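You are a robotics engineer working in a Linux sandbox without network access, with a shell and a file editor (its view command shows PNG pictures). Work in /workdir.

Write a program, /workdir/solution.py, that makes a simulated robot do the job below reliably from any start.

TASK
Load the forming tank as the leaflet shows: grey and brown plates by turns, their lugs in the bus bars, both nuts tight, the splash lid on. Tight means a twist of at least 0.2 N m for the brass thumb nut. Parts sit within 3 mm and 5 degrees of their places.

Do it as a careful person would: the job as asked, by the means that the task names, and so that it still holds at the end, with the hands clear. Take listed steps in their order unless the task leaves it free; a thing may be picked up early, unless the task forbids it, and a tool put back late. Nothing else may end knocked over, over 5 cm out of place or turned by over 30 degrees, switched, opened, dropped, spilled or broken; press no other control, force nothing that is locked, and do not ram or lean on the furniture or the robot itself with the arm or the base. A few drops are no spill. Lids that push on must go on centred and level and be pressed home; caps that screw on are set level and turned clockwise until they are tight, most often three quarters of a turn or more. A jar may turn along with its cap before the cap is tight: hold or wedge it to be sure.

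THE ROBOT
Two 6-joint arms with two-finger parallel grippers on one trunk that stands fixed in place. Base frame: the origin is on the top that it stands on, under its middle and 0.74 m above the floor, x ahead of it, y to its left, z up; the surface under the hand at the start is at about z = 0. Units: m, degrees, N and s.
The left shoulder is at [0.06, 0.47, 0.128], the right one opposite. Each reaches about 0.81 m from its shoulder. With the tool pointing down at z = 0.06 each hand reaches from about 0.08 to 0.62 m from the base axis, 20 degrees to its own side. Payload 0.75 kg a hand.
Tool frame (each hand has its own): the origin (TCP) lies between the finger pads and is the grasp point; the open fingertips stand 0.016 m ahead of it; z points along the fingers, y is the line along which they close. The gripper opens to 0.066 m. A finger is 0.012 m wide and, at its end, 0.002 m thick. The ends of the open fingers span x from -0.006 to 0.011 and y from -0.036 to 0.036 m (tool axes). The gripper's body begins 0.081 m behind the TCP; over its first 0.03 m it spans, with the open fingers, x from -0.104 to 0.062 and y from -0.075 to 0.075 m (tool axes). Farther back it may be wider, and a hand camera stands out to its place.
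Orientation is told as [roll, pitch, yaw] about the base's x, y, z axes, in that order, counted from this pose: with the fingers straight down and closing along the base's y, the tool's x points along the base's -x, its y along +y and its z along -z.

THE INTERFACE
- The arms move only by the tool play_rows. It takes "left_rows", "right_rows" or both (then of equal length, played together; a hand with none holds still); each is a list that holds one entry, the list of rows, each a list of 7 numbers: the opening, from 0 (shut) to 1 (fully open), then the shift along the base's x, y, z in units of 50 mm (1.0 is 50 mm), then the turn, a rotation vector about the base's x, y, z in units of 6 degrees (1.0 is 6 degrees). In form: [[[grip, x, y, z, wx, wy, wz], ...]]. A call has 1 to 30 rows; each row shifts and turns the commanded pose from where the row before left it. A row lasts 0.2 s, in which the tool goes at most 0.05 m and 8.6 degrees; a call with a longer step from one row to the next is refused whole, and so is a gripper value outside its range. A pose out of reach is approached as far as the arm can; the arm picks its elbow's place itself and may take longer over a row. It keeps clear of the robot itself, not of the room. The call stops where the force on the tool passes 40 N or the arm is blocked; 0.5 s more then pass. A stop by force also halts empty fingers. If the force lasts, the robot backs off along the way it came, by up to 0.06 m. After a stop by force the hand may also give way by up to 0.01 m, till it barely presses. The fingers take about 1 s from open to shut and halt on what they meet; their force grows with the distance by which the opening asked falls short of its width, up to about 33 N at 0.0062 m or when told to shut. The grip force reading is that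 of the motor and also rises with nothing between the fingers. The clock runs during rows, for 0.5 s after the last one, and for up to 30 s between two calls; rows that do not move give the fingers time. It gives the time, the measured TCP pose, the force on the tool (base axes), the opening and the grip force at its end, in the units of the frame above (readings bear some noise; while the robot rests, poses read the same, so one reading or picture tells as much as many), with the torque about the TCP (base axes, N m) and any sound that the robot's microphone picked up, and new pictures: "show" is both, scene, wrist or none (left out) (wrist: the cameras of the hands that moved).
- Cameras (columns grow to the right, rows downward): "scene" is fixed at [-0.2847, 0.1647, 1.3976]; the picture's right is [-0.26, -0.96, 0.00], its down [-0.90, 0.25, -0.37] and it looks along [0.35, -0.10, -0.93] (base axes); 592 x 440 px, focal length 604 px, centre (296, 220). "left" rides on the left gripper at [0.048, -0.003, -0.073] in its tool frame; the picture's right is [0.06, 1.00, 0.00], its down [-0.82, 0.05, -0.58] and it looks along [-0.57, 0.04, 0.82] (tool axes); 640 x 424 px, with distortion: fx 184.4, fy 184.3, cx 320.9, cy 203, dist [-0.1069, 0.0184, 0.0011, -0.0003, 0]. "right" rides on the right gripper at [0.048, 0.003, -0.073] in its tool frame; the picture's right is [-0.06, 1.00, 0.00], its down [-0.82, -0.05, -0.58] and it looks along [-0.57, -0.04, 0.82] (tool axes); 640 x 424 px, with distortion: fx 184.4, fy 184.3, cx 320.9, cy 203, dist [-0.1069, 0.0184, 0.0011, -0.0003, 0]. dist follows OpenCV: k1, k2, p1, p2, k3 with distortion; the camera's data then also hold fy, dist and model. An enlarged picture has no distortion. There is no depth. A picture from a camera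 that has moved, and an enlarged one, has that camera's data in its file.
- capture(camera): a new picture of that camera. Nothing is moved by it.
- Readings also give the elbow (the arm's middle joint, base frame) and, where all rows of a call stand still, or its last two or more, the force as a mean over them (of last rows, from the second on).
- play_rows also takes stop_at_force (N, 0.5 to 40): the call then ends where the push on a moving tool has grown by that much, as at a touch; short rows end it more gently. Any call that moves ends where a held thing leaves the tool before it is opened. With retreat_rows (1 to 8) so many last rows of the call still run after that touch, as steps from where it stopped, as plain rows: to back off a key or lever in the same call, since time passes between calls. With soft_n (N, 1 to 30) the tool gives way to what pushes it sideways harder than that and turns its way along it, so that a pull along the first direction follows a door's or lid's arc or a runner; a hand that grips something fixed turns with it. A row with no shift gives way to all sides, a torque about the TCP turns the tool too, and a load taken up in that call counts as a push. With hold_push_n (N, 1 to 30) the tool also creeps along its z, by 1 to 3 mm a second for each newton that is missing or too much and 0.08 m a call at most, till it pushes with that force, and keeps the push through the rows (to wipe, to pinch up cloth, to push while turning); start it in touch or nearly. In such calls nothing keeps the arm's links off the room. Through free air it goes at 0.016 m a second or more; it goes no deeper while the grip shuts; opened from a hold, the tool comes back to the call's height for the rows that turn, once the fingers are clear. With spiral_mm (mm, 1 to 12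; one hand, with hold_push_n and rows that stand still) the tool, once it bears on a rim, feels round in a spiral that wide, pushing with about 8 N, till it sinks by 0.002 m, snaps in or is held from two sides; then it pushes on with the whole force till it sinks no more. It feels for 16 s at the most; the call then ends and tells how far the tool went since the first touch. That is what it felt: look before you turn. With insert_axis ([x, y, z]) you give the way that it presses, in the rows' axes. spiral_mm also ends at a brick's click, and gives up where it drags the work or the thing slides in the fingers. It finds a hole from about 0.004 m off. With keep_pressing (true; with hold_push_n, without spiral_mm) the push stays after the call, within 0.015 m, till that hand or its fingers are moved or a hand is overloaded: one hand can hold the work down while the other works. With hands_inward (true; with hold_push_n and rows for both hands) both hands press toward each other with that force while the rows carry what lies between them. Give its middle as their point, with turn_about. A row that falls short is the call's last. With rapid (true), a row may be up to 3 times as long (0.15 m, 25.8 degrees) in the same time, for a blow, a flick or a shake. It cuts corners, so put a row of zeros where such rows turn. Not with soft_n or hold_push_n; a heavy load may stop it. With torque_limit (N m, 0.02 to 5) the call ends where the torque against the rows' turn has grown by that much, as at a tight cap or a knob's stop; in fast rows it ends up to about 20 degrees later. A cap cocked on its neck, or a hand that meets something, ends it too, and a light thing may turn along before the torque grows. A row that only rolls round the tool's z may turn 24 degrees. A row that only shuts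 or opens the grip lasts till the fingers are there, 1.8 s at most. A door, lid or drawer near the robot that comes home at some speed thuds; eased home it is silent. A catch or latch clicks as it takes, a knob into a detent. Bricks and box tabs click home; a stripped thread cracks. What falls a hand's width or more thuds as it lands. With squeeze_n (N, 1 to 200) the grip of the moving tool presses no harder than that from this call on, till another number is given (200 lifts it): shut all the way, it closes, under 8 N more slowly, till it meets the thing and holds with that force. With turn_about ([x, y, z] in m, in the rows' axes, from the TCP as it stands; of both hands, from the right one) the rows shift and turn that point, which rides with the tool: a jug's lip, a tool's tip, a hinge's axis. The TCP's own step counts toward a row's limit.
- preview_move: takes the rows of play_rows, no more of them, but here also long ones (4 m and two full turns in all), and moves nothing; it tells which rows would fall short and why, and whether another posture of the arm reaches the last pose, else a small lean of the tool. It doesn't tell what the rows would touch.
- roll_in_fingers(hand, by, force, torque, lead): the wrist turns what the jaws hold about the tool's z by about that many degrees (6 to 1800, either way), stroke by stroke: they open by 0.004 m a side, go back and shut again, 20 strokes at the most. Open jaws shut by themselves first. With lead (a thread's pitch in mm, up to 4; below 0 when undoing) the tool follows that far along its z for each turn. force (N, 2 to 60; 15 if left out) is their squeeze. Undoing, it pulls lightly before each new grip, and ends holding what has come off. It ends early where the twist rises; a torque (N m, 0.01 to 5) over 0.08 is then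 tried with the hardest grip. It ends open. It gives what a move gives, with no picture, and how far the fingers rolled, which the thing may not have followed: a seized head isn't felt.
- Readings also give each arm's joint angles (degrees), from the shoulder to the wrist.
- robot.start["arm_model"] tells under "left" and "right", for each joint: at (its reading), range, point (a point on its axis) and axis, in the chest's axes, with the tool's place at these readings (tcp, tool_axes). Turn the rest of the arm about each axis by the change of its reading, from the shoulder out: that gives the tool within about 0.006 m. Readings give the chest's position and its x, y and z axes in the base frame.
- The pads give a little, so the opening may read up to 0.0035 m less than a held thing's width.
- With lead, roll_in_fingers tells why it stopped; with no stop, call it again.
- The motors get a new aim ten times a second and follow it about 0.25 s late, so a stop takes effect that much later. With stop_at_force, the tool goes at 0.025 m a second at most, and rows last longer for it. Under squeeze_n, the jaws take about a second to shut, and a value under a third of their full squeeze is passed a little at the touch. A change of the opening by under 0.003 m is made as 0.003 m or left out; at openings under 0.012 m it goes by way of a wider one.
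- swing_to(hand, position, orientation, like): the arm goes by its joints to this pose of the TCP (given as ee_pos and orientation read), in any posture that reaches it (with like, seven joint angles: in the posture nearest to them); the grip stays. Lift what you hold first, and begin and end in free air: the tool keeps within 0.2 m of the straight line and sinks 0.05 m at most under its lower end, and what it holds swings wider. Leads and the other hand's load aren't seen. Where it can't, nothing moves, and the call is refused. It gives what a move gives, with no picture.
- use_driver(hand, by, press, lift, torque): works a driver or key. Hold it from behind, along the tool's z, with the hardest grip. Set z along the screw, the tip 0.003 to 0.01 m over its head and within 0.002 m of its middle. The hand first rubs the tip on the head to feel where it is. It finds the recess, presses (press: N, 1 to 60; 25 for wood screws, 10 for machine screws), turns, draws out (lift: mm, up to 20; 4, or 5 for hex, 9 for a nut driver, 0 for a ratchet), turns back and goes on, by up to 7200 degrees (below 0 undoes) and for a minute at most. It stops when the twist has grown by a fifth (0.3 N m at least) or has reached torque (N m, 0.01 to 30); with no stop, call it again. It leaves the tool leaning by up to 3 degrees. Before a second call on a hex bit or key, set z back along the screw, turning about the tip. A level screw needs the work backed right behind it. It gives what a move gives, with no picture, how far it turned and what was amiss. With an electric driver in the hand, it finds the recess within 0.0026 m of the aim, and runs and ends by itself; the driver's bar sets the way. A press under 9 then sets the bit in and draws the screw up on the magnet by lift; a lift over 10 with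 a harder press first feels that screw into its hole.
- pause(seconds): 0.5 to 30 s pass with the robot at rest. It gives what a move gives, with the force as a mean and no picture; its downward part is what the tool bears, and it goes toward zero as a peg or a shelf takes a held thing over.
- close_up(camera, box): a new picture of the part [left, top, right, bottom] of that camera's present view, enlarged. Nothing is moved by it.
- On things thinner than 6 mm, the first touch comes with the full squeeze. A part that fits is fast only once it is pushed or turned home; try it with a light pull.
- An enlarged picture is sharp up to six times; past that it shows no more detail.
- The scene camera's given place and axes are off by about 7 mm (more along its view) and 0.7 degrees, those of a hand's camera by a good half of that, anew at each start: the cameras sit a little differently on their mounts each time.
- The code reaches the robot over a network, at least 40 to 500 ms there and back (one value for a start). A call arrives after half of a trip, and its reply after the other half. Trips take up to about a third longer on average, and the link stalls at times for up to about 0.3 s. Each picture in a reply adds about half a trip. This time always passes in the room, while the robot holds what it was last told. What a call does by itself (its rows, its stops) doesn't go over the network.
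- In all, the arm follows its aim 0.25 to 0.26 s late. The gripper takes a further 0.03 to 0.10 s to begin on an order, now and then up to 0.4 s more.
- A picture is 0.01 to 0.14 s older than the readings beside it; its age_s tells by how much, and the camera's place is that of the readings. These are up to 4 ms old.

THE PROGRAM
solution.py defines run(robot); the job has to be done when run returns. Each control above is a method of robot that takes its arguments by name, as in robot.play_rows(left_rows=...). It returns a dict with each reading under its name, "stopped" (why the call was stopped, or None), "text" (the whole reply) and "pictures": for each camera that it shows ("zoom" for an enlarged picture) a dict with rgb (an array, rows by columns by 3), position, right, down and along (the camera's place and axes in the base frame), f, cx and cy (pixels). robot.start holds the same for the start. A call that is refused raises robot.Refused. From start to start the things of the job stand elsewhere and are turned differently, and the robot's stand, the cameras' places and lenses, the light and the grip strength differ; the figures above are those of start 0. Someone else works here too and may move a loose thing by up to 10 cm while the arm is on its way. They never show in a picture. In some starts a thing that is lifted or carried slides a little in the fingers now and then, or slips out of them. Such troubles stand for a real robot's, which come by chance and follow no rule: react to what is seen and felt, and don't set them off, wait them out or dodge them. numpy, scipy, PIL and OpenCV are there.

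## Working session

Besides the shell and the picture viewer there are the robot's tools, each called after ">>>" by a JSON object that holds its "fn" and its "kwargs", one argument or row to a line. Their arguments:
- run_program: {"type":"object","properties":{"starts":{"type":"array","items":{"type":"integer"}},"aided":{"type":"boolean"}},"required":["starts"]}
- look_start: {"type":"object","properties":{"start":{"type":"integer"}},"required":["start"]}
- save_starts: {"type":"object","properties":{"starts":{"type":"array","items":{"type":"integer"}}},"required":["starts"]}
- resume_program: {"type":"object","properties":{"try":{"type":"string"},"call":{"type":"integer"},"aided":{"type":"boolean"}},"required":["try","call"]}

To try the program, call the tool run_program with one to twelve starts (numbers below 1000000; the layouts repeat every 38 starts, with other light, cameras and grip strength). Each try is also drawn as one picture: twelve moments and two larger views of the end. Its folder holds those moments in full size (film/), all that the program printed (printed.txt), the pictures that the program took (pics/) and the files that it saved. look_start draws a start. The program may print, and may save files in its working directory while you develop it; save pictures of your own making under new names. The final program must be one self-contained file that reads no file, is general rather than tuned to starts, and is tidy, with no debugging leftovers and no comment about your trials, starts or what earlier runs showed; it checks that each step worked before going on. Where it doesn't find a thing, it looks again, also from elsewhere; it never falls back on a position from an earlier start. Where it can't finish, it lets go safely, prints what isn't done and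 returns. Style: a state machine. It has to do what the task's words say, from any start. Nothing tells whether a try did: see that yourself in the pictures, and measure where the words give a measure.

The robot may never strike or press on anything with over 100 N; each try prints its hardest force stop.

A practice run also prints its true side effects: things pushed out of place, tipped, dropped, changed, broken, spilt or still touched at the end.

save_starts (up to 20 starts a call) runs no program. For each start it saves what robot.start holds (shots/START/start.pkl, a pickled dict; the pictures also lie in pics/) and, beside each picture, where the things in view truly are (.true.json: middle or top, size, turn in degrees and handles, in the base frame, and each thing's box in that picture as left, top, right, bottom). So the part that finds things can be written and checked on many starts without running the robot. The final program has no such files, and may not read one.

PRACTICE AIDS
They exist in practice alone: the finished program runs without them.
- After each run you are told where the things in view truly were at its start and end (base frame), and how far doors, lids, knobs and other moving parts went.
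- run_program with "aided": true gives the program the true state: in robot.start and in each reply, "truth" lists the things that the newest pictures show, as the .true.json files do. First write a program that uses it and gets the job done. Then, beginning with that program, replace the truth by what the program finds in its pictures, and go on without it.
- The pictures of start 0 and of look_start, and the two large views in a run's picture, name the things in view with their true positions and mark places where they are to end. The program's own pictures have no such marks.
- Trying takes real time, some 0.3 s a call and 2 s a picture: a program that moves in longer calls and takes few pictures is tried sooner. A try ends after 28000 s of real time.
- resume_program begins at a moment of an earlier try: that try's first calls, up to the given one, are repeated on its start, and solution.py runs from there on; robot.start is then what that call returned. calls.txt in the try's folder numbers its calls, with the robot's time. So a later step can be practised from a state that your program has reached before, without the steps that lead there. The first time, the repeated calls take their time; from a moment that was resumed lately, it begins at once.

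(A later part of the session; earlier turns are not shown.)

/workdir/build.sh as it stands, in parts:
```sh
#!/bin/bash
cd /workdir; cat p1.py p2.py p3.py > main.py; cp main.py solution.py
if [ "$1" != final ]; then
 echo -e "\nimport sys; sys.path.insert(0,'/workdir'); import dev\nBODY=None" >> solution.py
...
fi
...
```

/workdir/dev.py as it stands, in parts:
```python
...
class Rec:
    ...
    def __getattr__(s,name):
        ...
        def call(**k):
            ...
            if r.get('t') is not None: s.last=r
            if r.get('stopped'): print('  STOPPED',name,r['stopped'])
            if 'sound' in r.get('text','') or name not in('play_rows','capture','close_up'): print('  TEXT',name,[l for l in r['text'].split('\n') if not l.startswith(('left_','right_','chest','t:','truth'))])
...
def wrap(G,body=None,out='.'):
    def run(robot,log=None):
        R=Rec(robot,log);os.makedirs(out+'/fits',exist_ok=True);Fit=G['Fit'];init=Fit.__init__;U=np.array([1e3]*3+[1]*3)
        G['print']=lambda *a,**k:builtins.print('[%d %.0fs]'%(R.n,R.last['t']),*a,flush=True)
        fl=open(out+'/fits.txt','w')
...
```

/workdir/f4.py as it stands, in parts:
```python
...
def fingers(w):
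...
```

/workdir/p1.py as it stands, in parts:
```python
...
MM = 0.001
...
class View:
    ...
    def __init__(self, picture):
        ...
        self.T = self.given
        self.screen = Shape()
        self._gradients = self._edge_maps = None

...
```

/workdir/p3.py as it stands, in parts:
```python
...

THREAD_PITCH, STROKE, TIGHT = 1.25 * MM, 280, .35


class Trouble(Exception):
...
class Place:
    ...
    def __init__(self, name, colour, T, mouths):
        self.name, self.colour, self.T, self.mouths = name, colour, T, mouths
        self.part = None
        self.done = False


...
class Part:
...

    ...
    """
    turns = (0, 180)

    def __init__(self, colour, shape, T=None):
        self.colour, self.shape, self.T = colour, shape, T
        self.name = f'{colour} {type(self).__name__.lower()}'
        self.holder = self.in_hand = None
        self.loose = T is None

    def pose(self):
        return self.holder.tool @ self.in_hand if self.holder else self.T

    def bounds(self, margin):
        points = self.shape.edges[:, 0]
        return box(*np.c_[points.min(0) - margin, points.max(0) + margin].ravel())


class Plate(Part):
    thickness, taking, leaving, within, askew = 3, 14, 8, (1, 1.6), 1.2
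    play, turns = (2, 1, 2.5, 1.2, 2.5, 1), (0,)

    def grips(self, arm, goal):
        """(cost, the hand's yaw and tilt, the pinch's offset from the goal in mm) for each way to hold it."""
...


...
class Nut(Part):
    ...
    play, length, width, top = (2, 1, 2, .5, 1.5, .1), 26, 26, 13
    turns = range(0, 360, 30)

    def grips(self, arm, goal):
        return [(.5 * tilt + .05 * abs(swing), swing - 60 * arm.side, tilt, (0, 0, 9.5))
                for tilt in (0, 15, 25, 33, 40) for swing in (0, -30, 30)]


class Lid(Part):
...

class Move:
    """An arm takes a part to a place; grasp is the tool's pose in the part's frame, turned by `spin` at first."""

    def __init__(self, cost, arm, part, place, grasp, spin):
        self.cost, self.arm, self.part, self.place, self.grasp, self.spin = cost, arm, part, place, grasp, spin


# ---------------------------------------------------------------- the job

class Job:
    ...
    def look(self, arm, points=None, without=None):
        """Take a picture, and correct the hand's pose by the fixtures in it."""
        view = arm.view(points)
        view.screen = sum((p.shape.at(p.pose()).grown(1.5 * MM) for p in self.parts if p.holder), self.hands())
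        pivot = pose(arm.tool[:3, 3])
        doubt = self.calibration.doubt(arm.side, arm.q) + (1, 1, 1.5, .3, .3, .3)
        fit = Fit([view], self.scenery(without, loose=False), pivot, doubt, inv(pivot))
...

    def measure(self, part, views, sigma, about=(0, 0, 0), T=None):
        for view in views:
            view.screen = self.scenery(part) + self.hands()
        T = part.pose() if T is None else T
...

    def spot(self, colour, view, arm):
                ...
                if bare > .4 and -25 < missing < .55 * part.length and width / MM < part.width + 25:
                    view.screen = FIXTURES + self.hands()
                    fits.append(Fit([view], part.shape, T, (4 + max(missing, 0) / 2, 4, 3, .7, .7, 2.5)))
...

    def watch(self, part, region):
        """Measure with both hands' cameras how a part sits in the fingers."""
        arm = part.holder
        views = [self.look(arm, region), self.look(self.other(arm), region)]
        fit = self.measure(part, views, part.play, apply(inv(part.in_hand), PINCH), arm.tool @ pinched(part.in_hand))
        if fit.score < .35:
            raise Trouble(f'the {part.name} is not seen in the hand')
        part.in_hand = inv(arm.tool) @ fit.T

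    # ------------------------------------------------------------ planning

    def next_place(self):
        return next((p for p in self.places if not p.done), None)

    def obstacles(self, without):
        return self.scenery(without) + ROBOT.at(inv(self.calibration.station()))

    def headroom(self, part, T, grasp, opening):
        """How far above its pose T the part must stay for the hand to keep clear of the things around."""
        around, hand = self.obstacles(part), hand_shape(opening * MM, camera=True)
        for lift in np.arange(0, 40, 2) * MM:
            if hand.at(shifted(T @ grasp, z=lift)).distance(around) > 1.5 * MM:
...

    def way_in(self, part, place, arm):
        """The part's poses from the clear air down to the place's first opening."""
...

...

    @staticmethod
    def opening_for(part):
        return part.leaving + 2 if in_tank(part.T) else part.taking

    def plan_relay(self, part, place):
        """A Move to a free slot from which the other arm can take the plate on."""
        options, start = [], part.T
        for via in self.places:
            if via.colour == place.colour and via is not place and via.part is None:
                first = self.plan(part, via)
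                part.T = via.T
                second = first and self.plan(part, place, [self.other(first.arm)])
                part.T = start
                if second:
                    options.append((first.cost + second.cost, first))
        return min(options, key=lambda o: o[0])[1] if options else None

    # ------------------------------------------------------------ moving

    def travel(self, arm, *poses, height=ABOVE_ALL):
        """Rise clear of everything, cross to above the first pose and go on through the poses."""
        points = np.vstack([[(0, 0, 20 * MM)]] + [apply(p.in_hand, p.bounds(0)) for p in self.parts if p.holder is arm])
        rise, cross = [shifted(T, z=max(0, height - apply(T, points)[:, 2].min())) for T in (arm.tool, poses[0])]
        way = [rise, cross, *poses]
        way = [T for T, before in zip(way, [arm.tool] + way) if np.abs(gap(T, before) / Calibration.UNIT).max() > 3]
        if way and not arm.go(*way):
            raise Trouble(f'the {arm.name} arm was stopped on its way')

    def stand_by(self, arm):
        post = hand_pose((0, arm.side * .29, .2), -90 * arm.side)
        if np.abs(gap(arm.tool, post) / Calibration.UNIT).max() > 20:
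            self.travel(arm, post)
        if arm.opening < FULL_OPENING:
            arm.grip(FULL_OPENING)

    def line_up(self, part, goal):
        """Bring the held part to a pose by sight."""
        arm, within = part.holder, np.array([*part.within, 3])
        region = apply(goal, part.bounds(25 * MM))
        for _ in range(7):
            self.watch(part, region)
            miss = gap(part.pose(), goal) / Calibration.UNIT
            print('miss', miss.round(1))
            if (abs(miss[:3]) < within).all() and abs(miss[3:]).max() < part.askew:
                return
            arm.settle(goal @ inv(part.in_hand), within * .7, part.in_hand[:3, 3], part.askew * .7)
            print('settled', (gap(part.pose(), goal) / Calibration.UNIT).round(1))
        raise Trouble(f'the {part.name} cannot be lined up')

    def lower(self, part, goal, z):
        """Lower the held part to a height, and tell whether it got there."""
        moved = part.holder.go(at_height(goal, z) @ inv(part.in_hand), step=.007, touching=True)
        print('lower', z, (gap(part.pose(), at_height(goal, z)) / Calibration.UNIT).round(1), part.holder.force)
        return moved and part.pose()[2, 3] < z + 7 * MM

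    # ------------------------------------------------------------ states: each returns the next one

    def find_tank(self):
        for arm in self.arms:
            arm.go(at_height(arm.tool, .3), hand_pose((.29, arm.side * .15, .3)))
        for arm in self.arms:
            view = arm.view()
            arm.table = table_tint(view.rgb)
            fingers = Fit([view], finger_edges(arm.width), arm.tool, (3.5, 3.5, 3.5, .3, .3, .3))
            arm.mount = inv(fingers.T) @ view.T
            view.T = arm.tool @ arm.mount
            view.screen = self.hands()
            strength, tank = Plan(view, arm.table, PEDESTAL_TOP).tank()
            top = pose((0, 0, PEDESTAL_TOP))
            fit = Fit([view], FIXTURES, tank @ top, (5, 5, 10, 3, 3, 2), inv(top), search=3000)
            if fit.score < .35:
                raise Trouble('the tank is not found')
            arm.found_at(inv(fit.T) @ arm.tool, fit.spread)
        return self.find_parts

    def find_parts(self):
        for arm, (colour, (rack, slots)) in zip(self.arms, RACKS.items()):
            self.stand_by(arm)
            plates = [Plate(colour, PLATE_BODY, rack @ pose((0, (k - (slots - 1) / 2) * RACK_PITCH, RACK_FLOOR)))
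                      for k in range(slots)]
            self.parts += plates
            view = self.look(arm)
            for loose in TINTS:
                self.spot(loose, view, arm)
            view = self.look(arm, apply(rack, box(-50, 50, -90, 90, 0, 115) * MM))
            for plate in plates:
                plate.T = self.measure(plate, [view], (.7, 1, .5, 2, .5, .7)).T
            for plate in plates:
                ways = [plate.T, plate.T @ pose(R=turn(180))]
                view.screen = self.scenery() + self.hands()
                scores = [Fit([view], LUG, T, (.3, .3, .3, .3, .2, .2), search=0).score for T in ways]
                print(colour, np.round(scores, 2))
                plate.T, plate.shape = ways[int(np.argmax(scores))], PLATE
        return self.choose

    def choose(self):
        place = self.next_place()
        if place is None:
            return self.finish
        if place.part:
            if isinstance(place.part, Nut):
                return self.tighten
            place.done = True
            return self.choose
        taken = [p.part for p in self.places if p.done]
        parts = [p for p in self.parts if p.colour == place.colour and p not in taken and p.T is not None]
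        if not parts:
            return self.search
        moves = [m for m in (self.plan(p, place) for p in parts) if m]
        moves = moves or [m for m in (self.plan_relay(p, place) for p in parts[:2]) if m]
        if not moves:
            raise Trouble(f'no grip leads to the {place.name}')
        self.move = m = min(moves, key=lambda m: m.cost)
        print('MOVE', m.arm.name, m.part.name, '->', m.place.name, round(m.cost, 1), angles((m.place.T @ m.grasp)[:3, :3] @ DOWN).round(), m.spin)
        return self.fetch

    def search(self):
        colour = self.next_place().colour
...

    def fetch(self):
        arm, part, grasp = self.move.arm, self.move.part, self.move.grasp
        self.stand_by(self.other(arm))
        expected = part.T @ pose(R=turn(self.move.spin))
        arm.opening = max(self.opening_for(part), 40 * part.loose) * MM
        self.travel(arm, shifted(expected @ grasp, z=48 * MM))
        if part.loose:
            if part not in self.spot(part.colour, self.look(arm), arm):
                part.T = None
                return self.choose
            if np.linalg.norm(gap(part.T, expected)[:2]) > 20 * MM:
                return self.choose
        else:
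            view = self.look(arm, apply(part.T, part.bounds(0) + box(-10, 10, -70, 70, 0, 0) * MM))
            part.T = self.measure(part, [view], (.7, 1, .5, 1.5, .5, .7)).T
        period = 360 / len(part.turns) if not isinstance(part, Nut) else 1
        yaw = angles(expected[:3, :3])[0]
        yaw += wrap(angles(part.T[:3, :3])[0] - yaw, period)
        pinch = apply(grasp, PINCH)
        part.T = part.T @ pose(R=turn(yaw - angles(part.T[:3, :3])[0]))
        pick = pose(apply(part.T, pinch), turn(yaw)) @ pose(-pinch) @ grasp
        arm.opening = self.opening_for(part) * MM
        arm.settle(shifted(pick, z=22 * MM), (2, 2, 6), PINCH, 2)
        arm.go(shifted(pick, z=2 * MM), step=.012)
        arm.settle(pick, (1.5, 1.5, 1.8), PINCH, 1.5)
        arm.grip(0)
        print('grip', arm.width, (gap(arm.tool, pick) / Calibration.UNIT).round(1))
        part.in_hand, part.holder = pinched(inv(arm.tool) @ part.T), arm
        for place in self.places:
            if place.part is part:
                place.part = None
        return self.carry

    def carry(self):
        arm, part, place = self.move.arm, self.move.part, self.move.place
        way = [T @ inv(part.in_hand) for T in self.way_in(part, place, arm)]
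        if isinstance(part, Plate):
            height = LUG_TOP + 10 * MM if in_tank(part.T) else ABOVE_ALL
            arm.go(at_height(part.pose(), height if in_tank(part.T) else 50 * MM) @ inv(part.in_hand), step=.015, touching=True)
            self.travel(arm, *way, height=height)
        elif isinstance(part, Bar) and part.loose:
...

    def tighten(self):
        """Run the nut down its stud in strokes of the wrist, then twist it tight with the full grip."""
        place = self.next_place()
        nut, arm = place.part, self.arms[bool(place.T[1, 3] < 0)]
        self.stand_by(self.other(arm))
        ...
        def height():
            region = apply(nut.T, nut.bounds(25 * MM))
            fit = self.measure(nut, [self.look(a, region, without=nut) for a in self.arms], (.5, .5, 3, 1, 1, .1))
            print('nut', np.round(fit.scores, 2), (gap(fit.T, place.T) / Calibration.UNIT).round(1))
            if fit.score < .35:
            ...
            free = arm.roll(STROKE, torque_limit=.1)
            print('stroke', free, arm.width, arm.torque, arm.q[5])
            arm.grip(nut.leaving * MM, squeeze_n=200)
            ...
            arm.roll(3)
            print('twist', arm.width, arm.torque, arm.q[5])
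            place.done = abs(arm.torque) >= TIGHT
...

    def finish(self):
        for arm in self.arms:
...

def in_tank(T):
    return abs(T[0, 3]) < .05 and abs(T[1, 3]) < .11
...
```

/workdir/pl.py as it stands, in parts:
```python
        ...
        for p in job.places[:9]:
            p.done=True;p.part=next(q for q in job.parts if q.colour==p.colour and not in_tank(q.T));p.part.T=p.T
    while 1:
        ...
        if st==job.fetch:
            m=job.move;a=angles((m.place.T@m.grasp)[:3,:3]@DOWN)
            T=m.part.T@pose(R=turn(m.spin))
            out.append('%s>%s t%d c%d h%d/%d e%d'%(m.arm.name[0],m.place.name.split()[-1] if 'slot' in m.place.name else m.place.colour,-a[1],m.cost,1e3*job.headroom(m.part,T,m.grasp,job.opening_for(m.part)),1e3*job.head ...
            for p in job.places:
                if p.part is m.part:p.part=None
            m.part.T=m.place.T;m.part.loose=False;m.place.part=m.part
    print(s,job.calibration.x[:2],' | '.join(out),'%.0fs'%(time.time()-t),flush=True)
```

View /workdir/v/a.png

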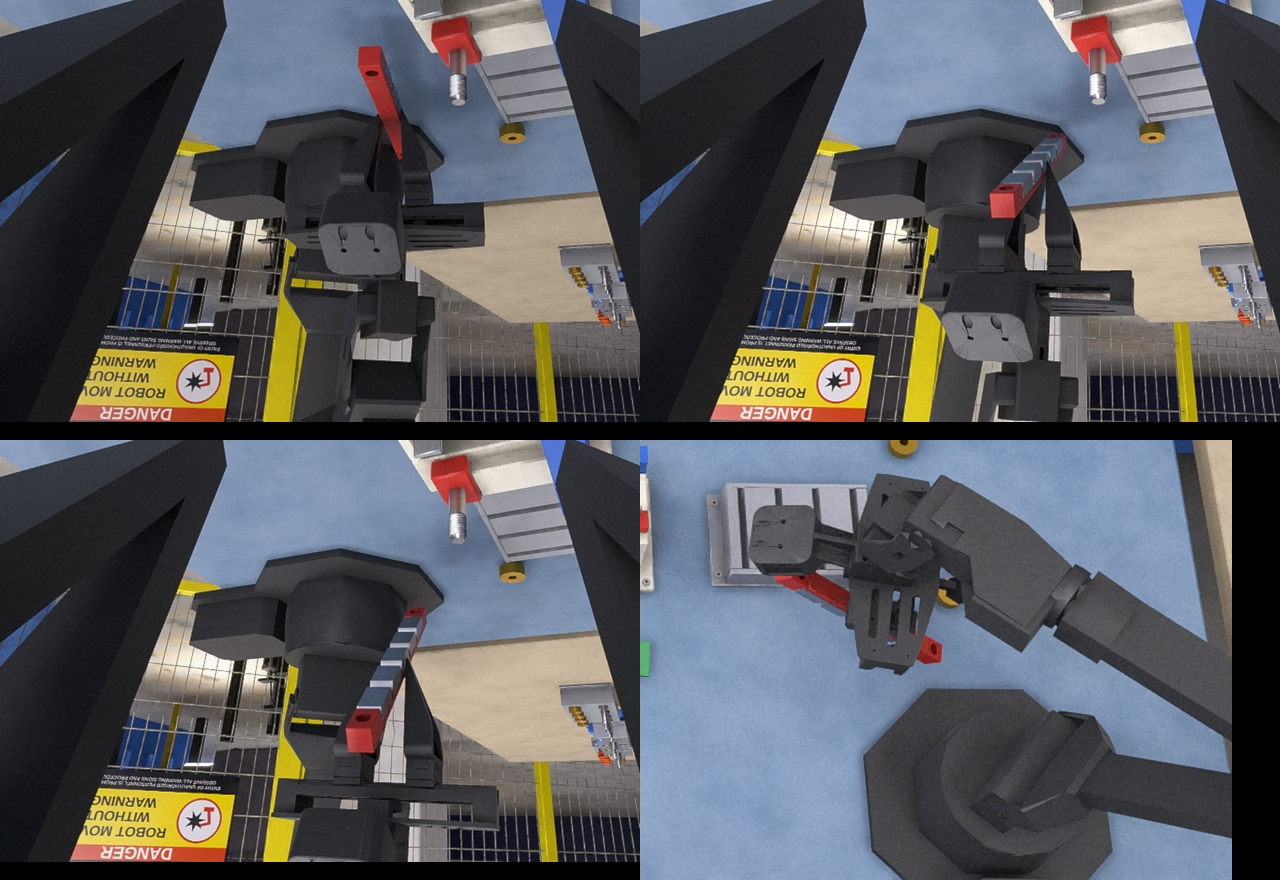

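```bash
cd /workdir && python3 - <<'E'
s=open('p3.py').read()
def rep(a,b,n=1):
    global s
    assert s.count(a)>=1,a
    s=s.replace(a,b)
def between(a,b,new):
    global s
    i=s.index(a);j=s.index(b,i);s=s[:i]+new+s[j:]
rep("""        self.part = None
        self.done = False
""","""        self.done = False
""")
rep("""        self.loose = T is None

""","""        self.loose = T is None
        self.seated = False

""")
rep("""    turns = (0, 180)

    def __init__(self, colour, shape""","""    turns = (0, 180)
    rest = 0

    def __init__(self, colour, shape""")
rep("""    def bounds(self, margin):
        points = self.shape.edges[:, 0]
        return box(*np.c_[points.min(0) - margin, points.max(0) + margin].ravel())
""","""    def bounds(self, margin):
        points = self.shape.edges[:, 0]
        return box(*np.c_[points.min(0) - margin, points.max(0) + margin].ravel())

    def goal(self, place, yaw):
        return place.T

    def is_held(self):
        return max(.7, self.thickness - 4.5) < self.holder.width / MM < self.thickness + 2.5
""")
rep("""    turns = range(0, 360, 30)

""","""    turns = range(0, 360, 30)
    rest = 7.5 * MM

    def goal(self, place, yaw):
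        return place.T @ pose(R=turn(yaw))

""")
between("class Move:","# ---------------------------------------------------------------- the job",'''class Move:
    """An arm takes a part to its goal at a place. grasp is the tool's pose on the part, once that is turned by spin."""

    def __init__(self, cost, arm, part, place, goal, grasp, spin):
        self.cost, self.arm, self.part, self.place = cost, arm, part, place
        self.goal, self.grasp, self.spin = goal, grasp, spin


''')
between("    def watch(self","    # ------------------------------------------------------------ planning",'''    def watch(self, part, region):
        """Measure with both hands' cameras how a part sits in the fingers."""
        arm = part.holder
        if not part.is_held():
            raise Trouble(f'the {part.name} is no longer in the fingers')
        views = [self.look(arm, region), self.look(self.other(arm), region)]
        about, T = apply(inv(part.in_hand), PINCH), arm.tool @ pinched(part.in_hand)
        fit, slid = [self.measure(part, views, np.multiply(part.play, (k, 1, k, 1, k, 1)), about, T) for k in (1, 3.5)]
        if slid.score > fit.score + .04:
            print('SLID', round(fit.score, 2), round(slid.score, 2), (slid.x / Calibration.UNIT).round(1))  #D
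            fit = slid
        if fit.score < .35:
            raise Trouble(f'the {part.name} is not seen in the hand')
        part.in_hand = inv(arm.tool) @ fit.T

    def survey(self, part, sigma):
        """Measure with both hands' cameras how a part rests in the tank."""
        region = apply(part.T, part.bounds(25 * MM))
        return self.measure(part, [self.look(arm, region, without=part) for arm in self.arms], sigma)

''')
rep("""    def obstacles(self, without):""","""    def occupant(self, place):
        return next((p for p in self.parts if p.colour == place.colour and p.T is not None
                     and np.linalg.norm(gap(p.T, place.T)[:2]) < SLOT_PITCH / 2), None)

    def obstacles(self, without):""")
between("    def way_in(self","    @staticmethod",'''    @staticmethod
    def way_in(part, place, goal, arm):
        """The part's poses from the clear air down to the place's first opening."""
        near = at_height(goal, place.mouths[0] + 10 * MM)
        if not isinstance(part, Plate):
            return [at_height(near, ABOVE_ALL), near]
        over = at_height(near, LUG_TOP + 10 * MM)
        gate = shifted(over, y=arm.side * 66 * MM - over[1, 3], z=ABOVE_ALL - over[2, 3])
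        return [over, near] if in_tank(part.T) else [gate, over, near]

    def plan(self, part, place, arms=None):
        """The best Move that takes the part from where it rests to the place, or None."""
        moves = []
        for arm in arms or self.arms:
            for cost, yaw, tilt, offset in part.grips(arm):
                goal, hand = part.goal(place, yaw), hand_pose((0, 0, 0), yaw, -tilt)
                grasp = inv(goal) @ shifted(hand, *(goal[:3, 3] + np.array(offset) * MM - apply(hand, PINCH)))
                way = [T @ grasp for T in self.way_in(part, place, goal, arm)]
                if not arm.reaches(goal @ grasp, *way):
                    continue
                strain = max(0, 50 - arm.joints(way[-1])[2]) * .3
                for spin in part.turns:
                    T = part.T @ pose(R=turn(spin))
                    if arm.reaches(T @ grasp, shifted(T @ grasp, z=.05)):
                        roll = max(0, abs(arm.joints(T @ grasp)[5]) - 60) * .02
                        moves.append(Move(cost + strain + roll, arm, part, place, goal, grasp, spin))
        best = None
        for move in sorted(moves, key=lambda m: m.cost):
            if best and move.cost >= best.cost:
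                break
            taking = self.headroom(part, part.T @ pose(R=turn(move.spin)), move.grasp, self.opening_for(part))
            leaving = self.headroom(part, move.goal, move.grasp, part.leaving)
            move.cost += (3 * taking + (.4 if isinstance(part, Plate) else 3) * leaving) / MM
            if move.cost < (best.cost if best else 40):
                best = move
        return best

''')
rep("def grips(self, arm, goal):","def grips(self, arm):")
rep("via is not place and via.part is None","via is not place and not self.occupant(via)")
between("    def line_up(self","    # ------------------------------------------------------------ states",'''    def line_up(self, part, goal):
        """Bring the held part to a pose by sight."""
        arm, within = part.holder, np.array([*part.within, 3])
        region = apply(goal, part.bounds(25 * MM))
        for attempt in range(7):
            self.watch(part, region)
            miss = gap(part.pose(), goal) / Calibration.UNIT
            print('miss', miss.round(1))  #D
            leeway = 1 + max(0, attempt - 3) / 4
            if (abs(miss[:3]) < leeway * within).all() and abs(miss[3:]).max() < leeway * part.askew:
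                return
            arm.settle(goal @ inv(part.in_hand), within * .7, part.in_hand[:3, 3], part.askew * .7)
        raise Trouble(f'the {part.name} cannot be lined up')

    @staticmethod
    def lower(part, goal, z):
        part.holder.go(at_height(goal, z) @ inv(part.in_hand), step=.007, touching=True)
        print('lower', round(z / MM), (gap(part.pose(), at_height(goal, z)) / Calibration.UNIT).round(1), part.holder.force)  #D

    def enter(self, part, goal, mouth):
        """Pass the held part through a narrow opening, and see that it went in."""
        for _ in range(4):
            self.line_up(part, at_height(goal, mouth + 5 * MM))
            self.lower(part, goal, mouth - 11 * MM)
            self.watch(part, apply(part.pose(), part.bounds(25 * MM)))
            miss = gap(part.pose(), at_height(goal, mouth)) / Calibration.UNIT
            foot = apply(part.pose(), part.bounds(0)[::2])[:, 2].max()
            print('entered', miss.round(1), round((foot - mouth) / MM, 1))  #D
            if foot < mouth - 1.2 * MM and abs(miss[:2]).max() < 4:
                return
            part.holder.go(shifted(part.holder.tool, z=mouth + 6 * MM - part.pose()[2, 3]), step=.01)
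        raise Trouble(f'the {part.name} does not go in')

    def draw_out(self, part):
        """Slide a part from under the overhanging foot of an arm."""
        points = apply(part.T, part.shape.edges[:, 0])[:, :2]
        for foot in apply(inv(self.calibration.station()), [(.06, .47, 0), (.06, -.47, 0)])[:, :2]:
            nearest = min(points - foot, key=np.linalg.norm)
            reach = np.linalg.norm(nearest)
            if reach < FOOT_RADIUS:
                part.holder.go(shifted(part.holder.tool, *nearest * (FOOT_RADIUS / reach - 1), 2 * MM), step=.01, touching=True)

''')
rep("TIGHT = 1.25 * MM, 280, .35\n","TIGHT = 1.25 * MM, 280, .35\nFOOT_RADIUS = .125\n")
between("    def find_parts(self","    def search(self",'''    def find_parts(self):
        for arm, (colour, (rack, slots)) in zip(self.arms, RACKS.items()):
            plates = [Plate(colour, PLATE_BODY, rack @ pose((0, (k - (slots - 1) / 2) * RACK_PITCH, RACK_FLOOR)))
                      for k in range(slots)]
            self.parts = [p for p in self.parts if p.colour != colour] + plates
            views = []
            for y in (.36, .29):
                self.travel(arm, hand_pose((0, arm.side * y, .2), -90 * arm.side))
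                view = self.look(arm)
                for loose in TINTS:
                    self.spot(loose, view, arm)
                views.append(self.look(arm, apply(rack, box(-50, 50, -90, 90, 0, 115) * MM)))
            for plate in plates:
                plate.T = self.measure(plate, views, (.7, 1, .5, 2, .5, .7)).T
            for plate in plates:
                ways = [plate.T, plate.T @ pose(R=turn(180))]
                for view in views:
                    view.screen = self.scenery() + view.hands
                fits = [Fit(views, LUG, T, (.3, .3, .3, .3, .2, .2), search=0) for T in ways]
                print(colour, np.round([f.score for f in fits], 2), np.round([f.scores for f in fits], 2).tolist())  #D
                plate.T, plate.shape = max(fits, key=lambda f: f.score).A, PLATE
        return self.choose

    def choose(self):
        place = self.next_place()
        if place is None:
            return self.finish
        there = self.occupant(place)
        if there and there.seated:
            place.done = not isinstance(there, Nut)
            return self.choose if place.done else self.tighten
        taken = [self.occupant(p) for p in self.places if p.done]
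        parts = [p for p in self.parts if p.colour == place.colour and p not in taken and p.T is not None]
        if not parts:
            return self.search
        parts = [there] if there else parts
        moves = [m for m in (self.plan(p, place) for p in parts) if m]
        moves = moves or [m for m in (self.plan_relay(p, place) for p in parts[:2]) if m]
        if not moves:
            raise Trouble(f'no grip leads to the {place.name}')
        self.move = m = min(moves, key=lambda m: m.cost)
        print('MOVE', m.arm.name, m.part.name, '->', m.place.name, round(m.cost, 1), angles((m.goal @ m.grasp)[:3, :3] @ DOWN).round(), m.spin)  #D
        return self.fetch

''')
rep("""        view = arm.view(points)
        view.screen = sum((p.shape.at(p.pose()).grown(1.5 * MM) for p in self.parts if p.holder), self.hands())
""","""        view = arm.view(points)
        view.hands = self.hands()
        view.screen = sum((p.shape.at(p.pose()).grown(1.5 * MM) for p in self.parts if p.holder), view.hands)
""")
rep("view.screen = self.scenery(part) + self.hands()","view.screen = self.scenery(part) + view.hands")
rep("view.screen = FIXTURES + self.hands()","view.screen = FIXTURES + view.hands")
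between("    def fetch(self","    def tighten(self",'''    def fetch(self):
        arm, part, grasp = self.move.arm, self.move.part, self.move.grasp
        self.stand_by(self.other(arm))
        expected = part.T @ pose(R=turn(self.move.spin))
        arm.opening = max(self.opening_for(part), 40 * part.loose) * MM
        self.travel(arm, shifted(expected @ grasp, z=48 * MM))
        if part.loose:
            if part not in self.spot(part.colour, self.look(arm), arm):
                part.T = None
                raise Trouble(f'the {part.name} is gone from where it lay')
            if np.linalg.norm(gap(part.T, expected)[:2]) > 20 * MM:
                print('MOVED', (gap(part.T, expected) / Calibration.UNIT).round(1))  #D
                return self.choose
            if isinstance(part, Bar):
                part.T = part.T @ pose(((inv(part.T) @ expected)[0, 3], 0, 0))
        else:
            view = self.look(arm, apply(part.T, part.bounds(0) + box(-10, 10, -70, 70, 0, 0) * MM))
            part.T = self.measure(part, [view], (.7, 1, .5, 1.5, .5, .7)).T
        period = 360 / len(part.turns) if not isinstance(part, Nut) else 1
        yaw = angles(expected[:3, :3])[0]
        yaw += wrap(angles(part.T[:3, :3])[0] - yaw, period)
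        pinch = apply(grasp, PINCH)
        part.T = part.T @ pose(R=turn(yaw - angles(part.T[:3, :3])[0]))
        pick = pose(apply(part.T, pinch), turn(yaw)) @ pose(-pinch) @ grasp
        arm.opening = self.opening_for(part) * MM
        arm.settle(shifted(pick, z=22 * MM), (2, 2, 6), PINCH, 2)
        if not (arm.go(shifted(pick, z=2 * MM), step=.012) and arm.tool[2, 3] < pick[2, 3] + 9 * MM):
            raise Trouble(f'the fingers do not get down to the {part.name}')
        arm.settle(pick, (1.5, 1.5, 1.8), PINCH, 1.5)
        arm.grip(0, squeeze_n=200)
        print('grip', arm.width, (gap(arm.tool, pick) / Calibration.UNIT).round(1))  #D
        part.in_hand, part.holder, part.seated = pinched(inv(arm.tool) @ part.T), arm, False
        if not part.is_held():
            part.holder = None
            raise Trouble(f'the grip on the {part.name} has missed')
        self.draw_out(part)
        return self.carry

    def carry(self):
        arm, part, place = self.move.arm, self.move.part, self.move.place
        way = [T @ inv(part.in_hand) for T in self.way_in(part, place, self.move.goal, arm)]
        height = LUG_TOP + 10 * MM if isinstance(part, Plate) and in_tank(part.T) else ABOVE_ALL
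        free = height if in_tank(part.T) else 50 * MM
        if part.pose()[2, 3] < free and not arm.go(at_height(part.pose(), free) @ inv(part.in_hand), step=.015, touching=True):
            raise Trouble(f'the {part.name} does not come up')
        if isinstance(part, Bar) and not in_tank(part.pose()):
            aside = np.array([-.04, arm.side * .2, way[0][2, 3]])
            way = [at_height(pose(.6 * arm.tool[:3, 3] + .4 * aside, arm.tool[:3, :3]), aside[2]), pose(aside, way[0][:3, :3]), *way]
        self.travel(arm, *way, height=height)
        return self.insert

    def insert(self):
        part, goal = self.move.part, self.move.goal
        for mouth in self.move.place.mouths:
            self.enter(part, goal, mouth)
        if isinstance(part, Plate):
            self.lower(part, goal, goal[2, 3] + self.headroom(part, goal, inv(part.in_hand), part.leaving) - 1 * MM)
        if not part.is_held():
            raise Trouble(f'the {part.name} is no longer in the fingers')
        return self.release

    def release(self):
        arm, part = self.move.arm, self.move.part
        arm.grip(part.leaving * MM)
        part.holder, part.T, part.loose = None, shifted(self.move.goal, z=part.rest), False
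        arm.go(shifted(arm.tool, z=40 * MM), step=.015, touching=True)
        arm.opening = FULL_OPENING
        self.travel(arm, shifted(arm.tool, z=10 * MM))
        return self.check

    def check(self):
        part = self.move.part
        fit = self.survey(part, (1, 1, 4, 1, 2, 1))
        miss = gap(fit.T, part.T) / Calibration.UNIT
        print('CHECK', np.round(fit.scores, 2), miss.round(1))  #D
        if fit.score < .4:
            part.T, part.loose = None, True
            raise Trouble(f'the {part.name} is not seen at its place')
        part.seated = abs(miss[:3]).max() < 2.8 and abs(miss[3:]).max() < 2.5
        if not part.seated:
            part.T = fit.T
            raise Trouble(f'the {part.name} has not gone home')
        return self.choose

''')
rep("nut, arm = place.part, self","nut, arm = self.occupant(place), self")
rep("""            region = apply(nut.T, nut.bounds(25 * MM))
            fit = self.measure(nut, [self.look(a, region, without=nut) for a in self.arms], (.5, .5, 3, 1, 1, .1))
""","""            fit = self.survey(nut, (.5, .5, 3, 1, 1, .1))
""")
rep("""print('nut', np.round(fit.scores, 2), (gap(fit.T, place.T) / Calibration.UNIT).round(1))""","""print('nut', np.round(fit.scores, 2), (gap(fit.T, place.T) / Calibration.UNIT).round(1))  #D""")
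rep("print('stroke', free, arm.width, arm.torque, arm.q[5])","print('stroke', free, arm.width, arm.torque, arm.q[5])  #D")
rep("print('twist', arm.width, arm.torque, arm.q[5])","print('twist', arm.width, arm.torque, arm.q[5])  #D")
between("    def finish(self","def in_tank",'''    def recover(self):
        """Go on with a part that is still held; otherwise get the hands free and plan anew."""
        for part in self.parts:
            if part.holder and part.is_held():
                return self.carry
            if part.holder:
                part.holder, part.T, part.loose = None, None, True
        if not self.move:
            return self.find_tank
        arm = self.move.arm
        if arm.opening < self.move.part.leaving * MM:
            arm.grip(self.move.part.leaving * MM)
        self.travel(arm, shifted(arm.tool, z=10 * MM))
        return self.choose

    def finish(self):
        for arm in self.arms:
            self.stand_by(arm)

    def run(self, state=None):
        state, troubles = state or self.find_tank, []
        while state:
            try:
                state = state()
            except (Trouble, self.robot.Refused) as trouble:
                print('Trouble:', trouble)
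                troubles.append(self.next_place())
                state = self.recover if troubles.count(troubles[-1]) < 3 else None


''')
open('p3.py','w').write(s)
p=open('p2.py').read()
open('p2.py','w').write(p)
p=open('p1.py').read()
p=p.replace("        self.screen = Shape()\n        self._grad","        self.screen = self.hands = Shape()\n        self._grad")
open('p1.py','w').write(p)
b=open('build.sh').read()
b=b.replace("if [ \"$1\" != final ]","[ \"$1\" = final ] && sed -i '/  #D$/d' solution.py\nif [ \"$1\" != final ]")
open('build.sh','w').write(b)
d=open('dev.py').read()
d=d.replace("G['print']=lambda *a,**k:builtins.print('[%d %.0fs]'%(R.n,R.last['t']),*a,flush=True)",
"""lf=open(out+'/log.txt','w')
        def pr(*a,**k):
            builtins.print('[%d %.0fs]'%(R.n,R.last['t']),*a,flush=True,file=lf)
            if str(a[0]).startswith(('Trouble','SLID','MOVED','Not','Done','The')): builtins.print('[%d %.0fs]'%(R.n,R.last['t']),*a,flush=True)
        G['print']=builtins.print if body and not G.get('QUIET') and 0 else pr;R.pr=pr""")
d=d.replace("print('  STOPPED',name,r['stopped'])","(s.pr if 'torque grew' in r['stopped'] else print)('  STOPPED',s.n,name,r['stopped'][:150])")
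open('dev.py','w').write(d)
p=open('pl.py').read()
p=p.replace("p.part=next(q for q in job.parts if q.colour==p.colour and not in_tank(q.T));p.part.T=p.T","next(q for q in job.parts if q.colour==p.colour and not in_tank(q.T)).T=p.T").replace("m.place.T@m.grasp","m.goal@m.grasp").replace("m.part,m.place.T,m.grasp","m.part,m.goal,m.grasp").replace("m.part,m.place,m.arm","m.part,m.place,m.goal,m.arm").replace("""            for p in job.places:
                if p.part is m.part:p.part=None
""","").replace("m.part.T=m.place.T;m.part.loose=False;m.place.part=m.part","m.part.T=m.goal;m.part.loose=False;m.part.seated=True")
open('pl.py','w').write(p)
E
./build.sh && python3 pl.py a 0 1 2>&1 | tail -5; python3 - <<'E'
import sys;sys.path.insert(0,'/workdir')
import pl;from main import *
for s in (0,1,2,10,13,5):
    j=pl.setup(s);print(s,[(a.reaches(hand_pose((0,a.side*.36,.2),-90*a.side)),a.joints(hand_pose((0,a.side*.36,.2),-90*a.side)).round()) for a in j.arms])
E
```

```text
0 [310.  30.] l>9 t28 c23 h0/16 e44 | l>7 t10 c3 h0/0 e46 | l>5 t0 c0 h0/0 e52 | l>3 t0 c1 h0/0 e63 | l>1 t0 c5 h0/10 e73 | r>8 t0 c1 h0/2 e46 | l>2 t0 c5 h0/0 e67 | r>4 t28 c14 h0/8 e41 | r>6 t19 c9 h0/6 e50 | r>8 t0 c3 h0/2 e46 | l>blue t0 c0 h0/0 e51 | r>red t9 c2 h0/0 e54 | r>brass t33 c17 h0/0 e48 | r>brass t0 c0 h0/0 e72 | l>green t0 c0 h0/0 e52 16s
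1 [310. -70.] l>3 t28 c15 h0/0 e44 | r>9 t0 c4 h0/10 e82 | l>3 t28 c15 h0/0 e44 | r>7 t0 c0 h0/0 e75 | l>3 t28 c11 h0/0 e46 | r>5 t0 c0 h0/0 e66 | l>3 t28 c15 h0/0 e44 | l>1 t19 c14 h0/14 e53 | r>2 t0 c1 h0/2 e48 | r>4 t0 c0 h0/2 e61 | r>6 t0 c2 h0/2 e70 | r>8 t0 c2 h0/2 e79 | l>blue t27 c6 h0/0 e55 | r>red t0 c0 h0/0 e75 | r>brass t14 c7 h0/0 e57 | r>brass t0 c0 h0/0 e96 | r>green t0 c0 h0/0 e66 28s
0 [(True, array([ 18., -18., 114.,   0.,  84., -72.])), (True, array([ 29., -13., 110.,   0.,  84., -61.]))]
1 [(True, array([ 36.,  -9., 106.,  -0.,  84., -54.])), (True, array([  9., -20., 116.,   0.,  84., -81.]))]
2 [(True, array([ 33., -23., 118.,  -0.,  85., -57.])), (True, array([ 24., -26., 121.,   0.,  86., -66.]))]
10 [(True, array([ 28., -36., 127.,   0.,  89., -62.])), (True, array([ 43., -29., 123.,   0.,  86., -47.]))]
13 [(True, array([ 22., -27., 121.,  -0.,  86., -68.])), (True, array([ 35., -21., 117.,   0.,  84., -55.]))]
5 [(True, array([ 27., -14., 111.,   0.,  84., -63.])), (True, array([ 20., -17., 113.,  -0.,  84., -70.]))]
```

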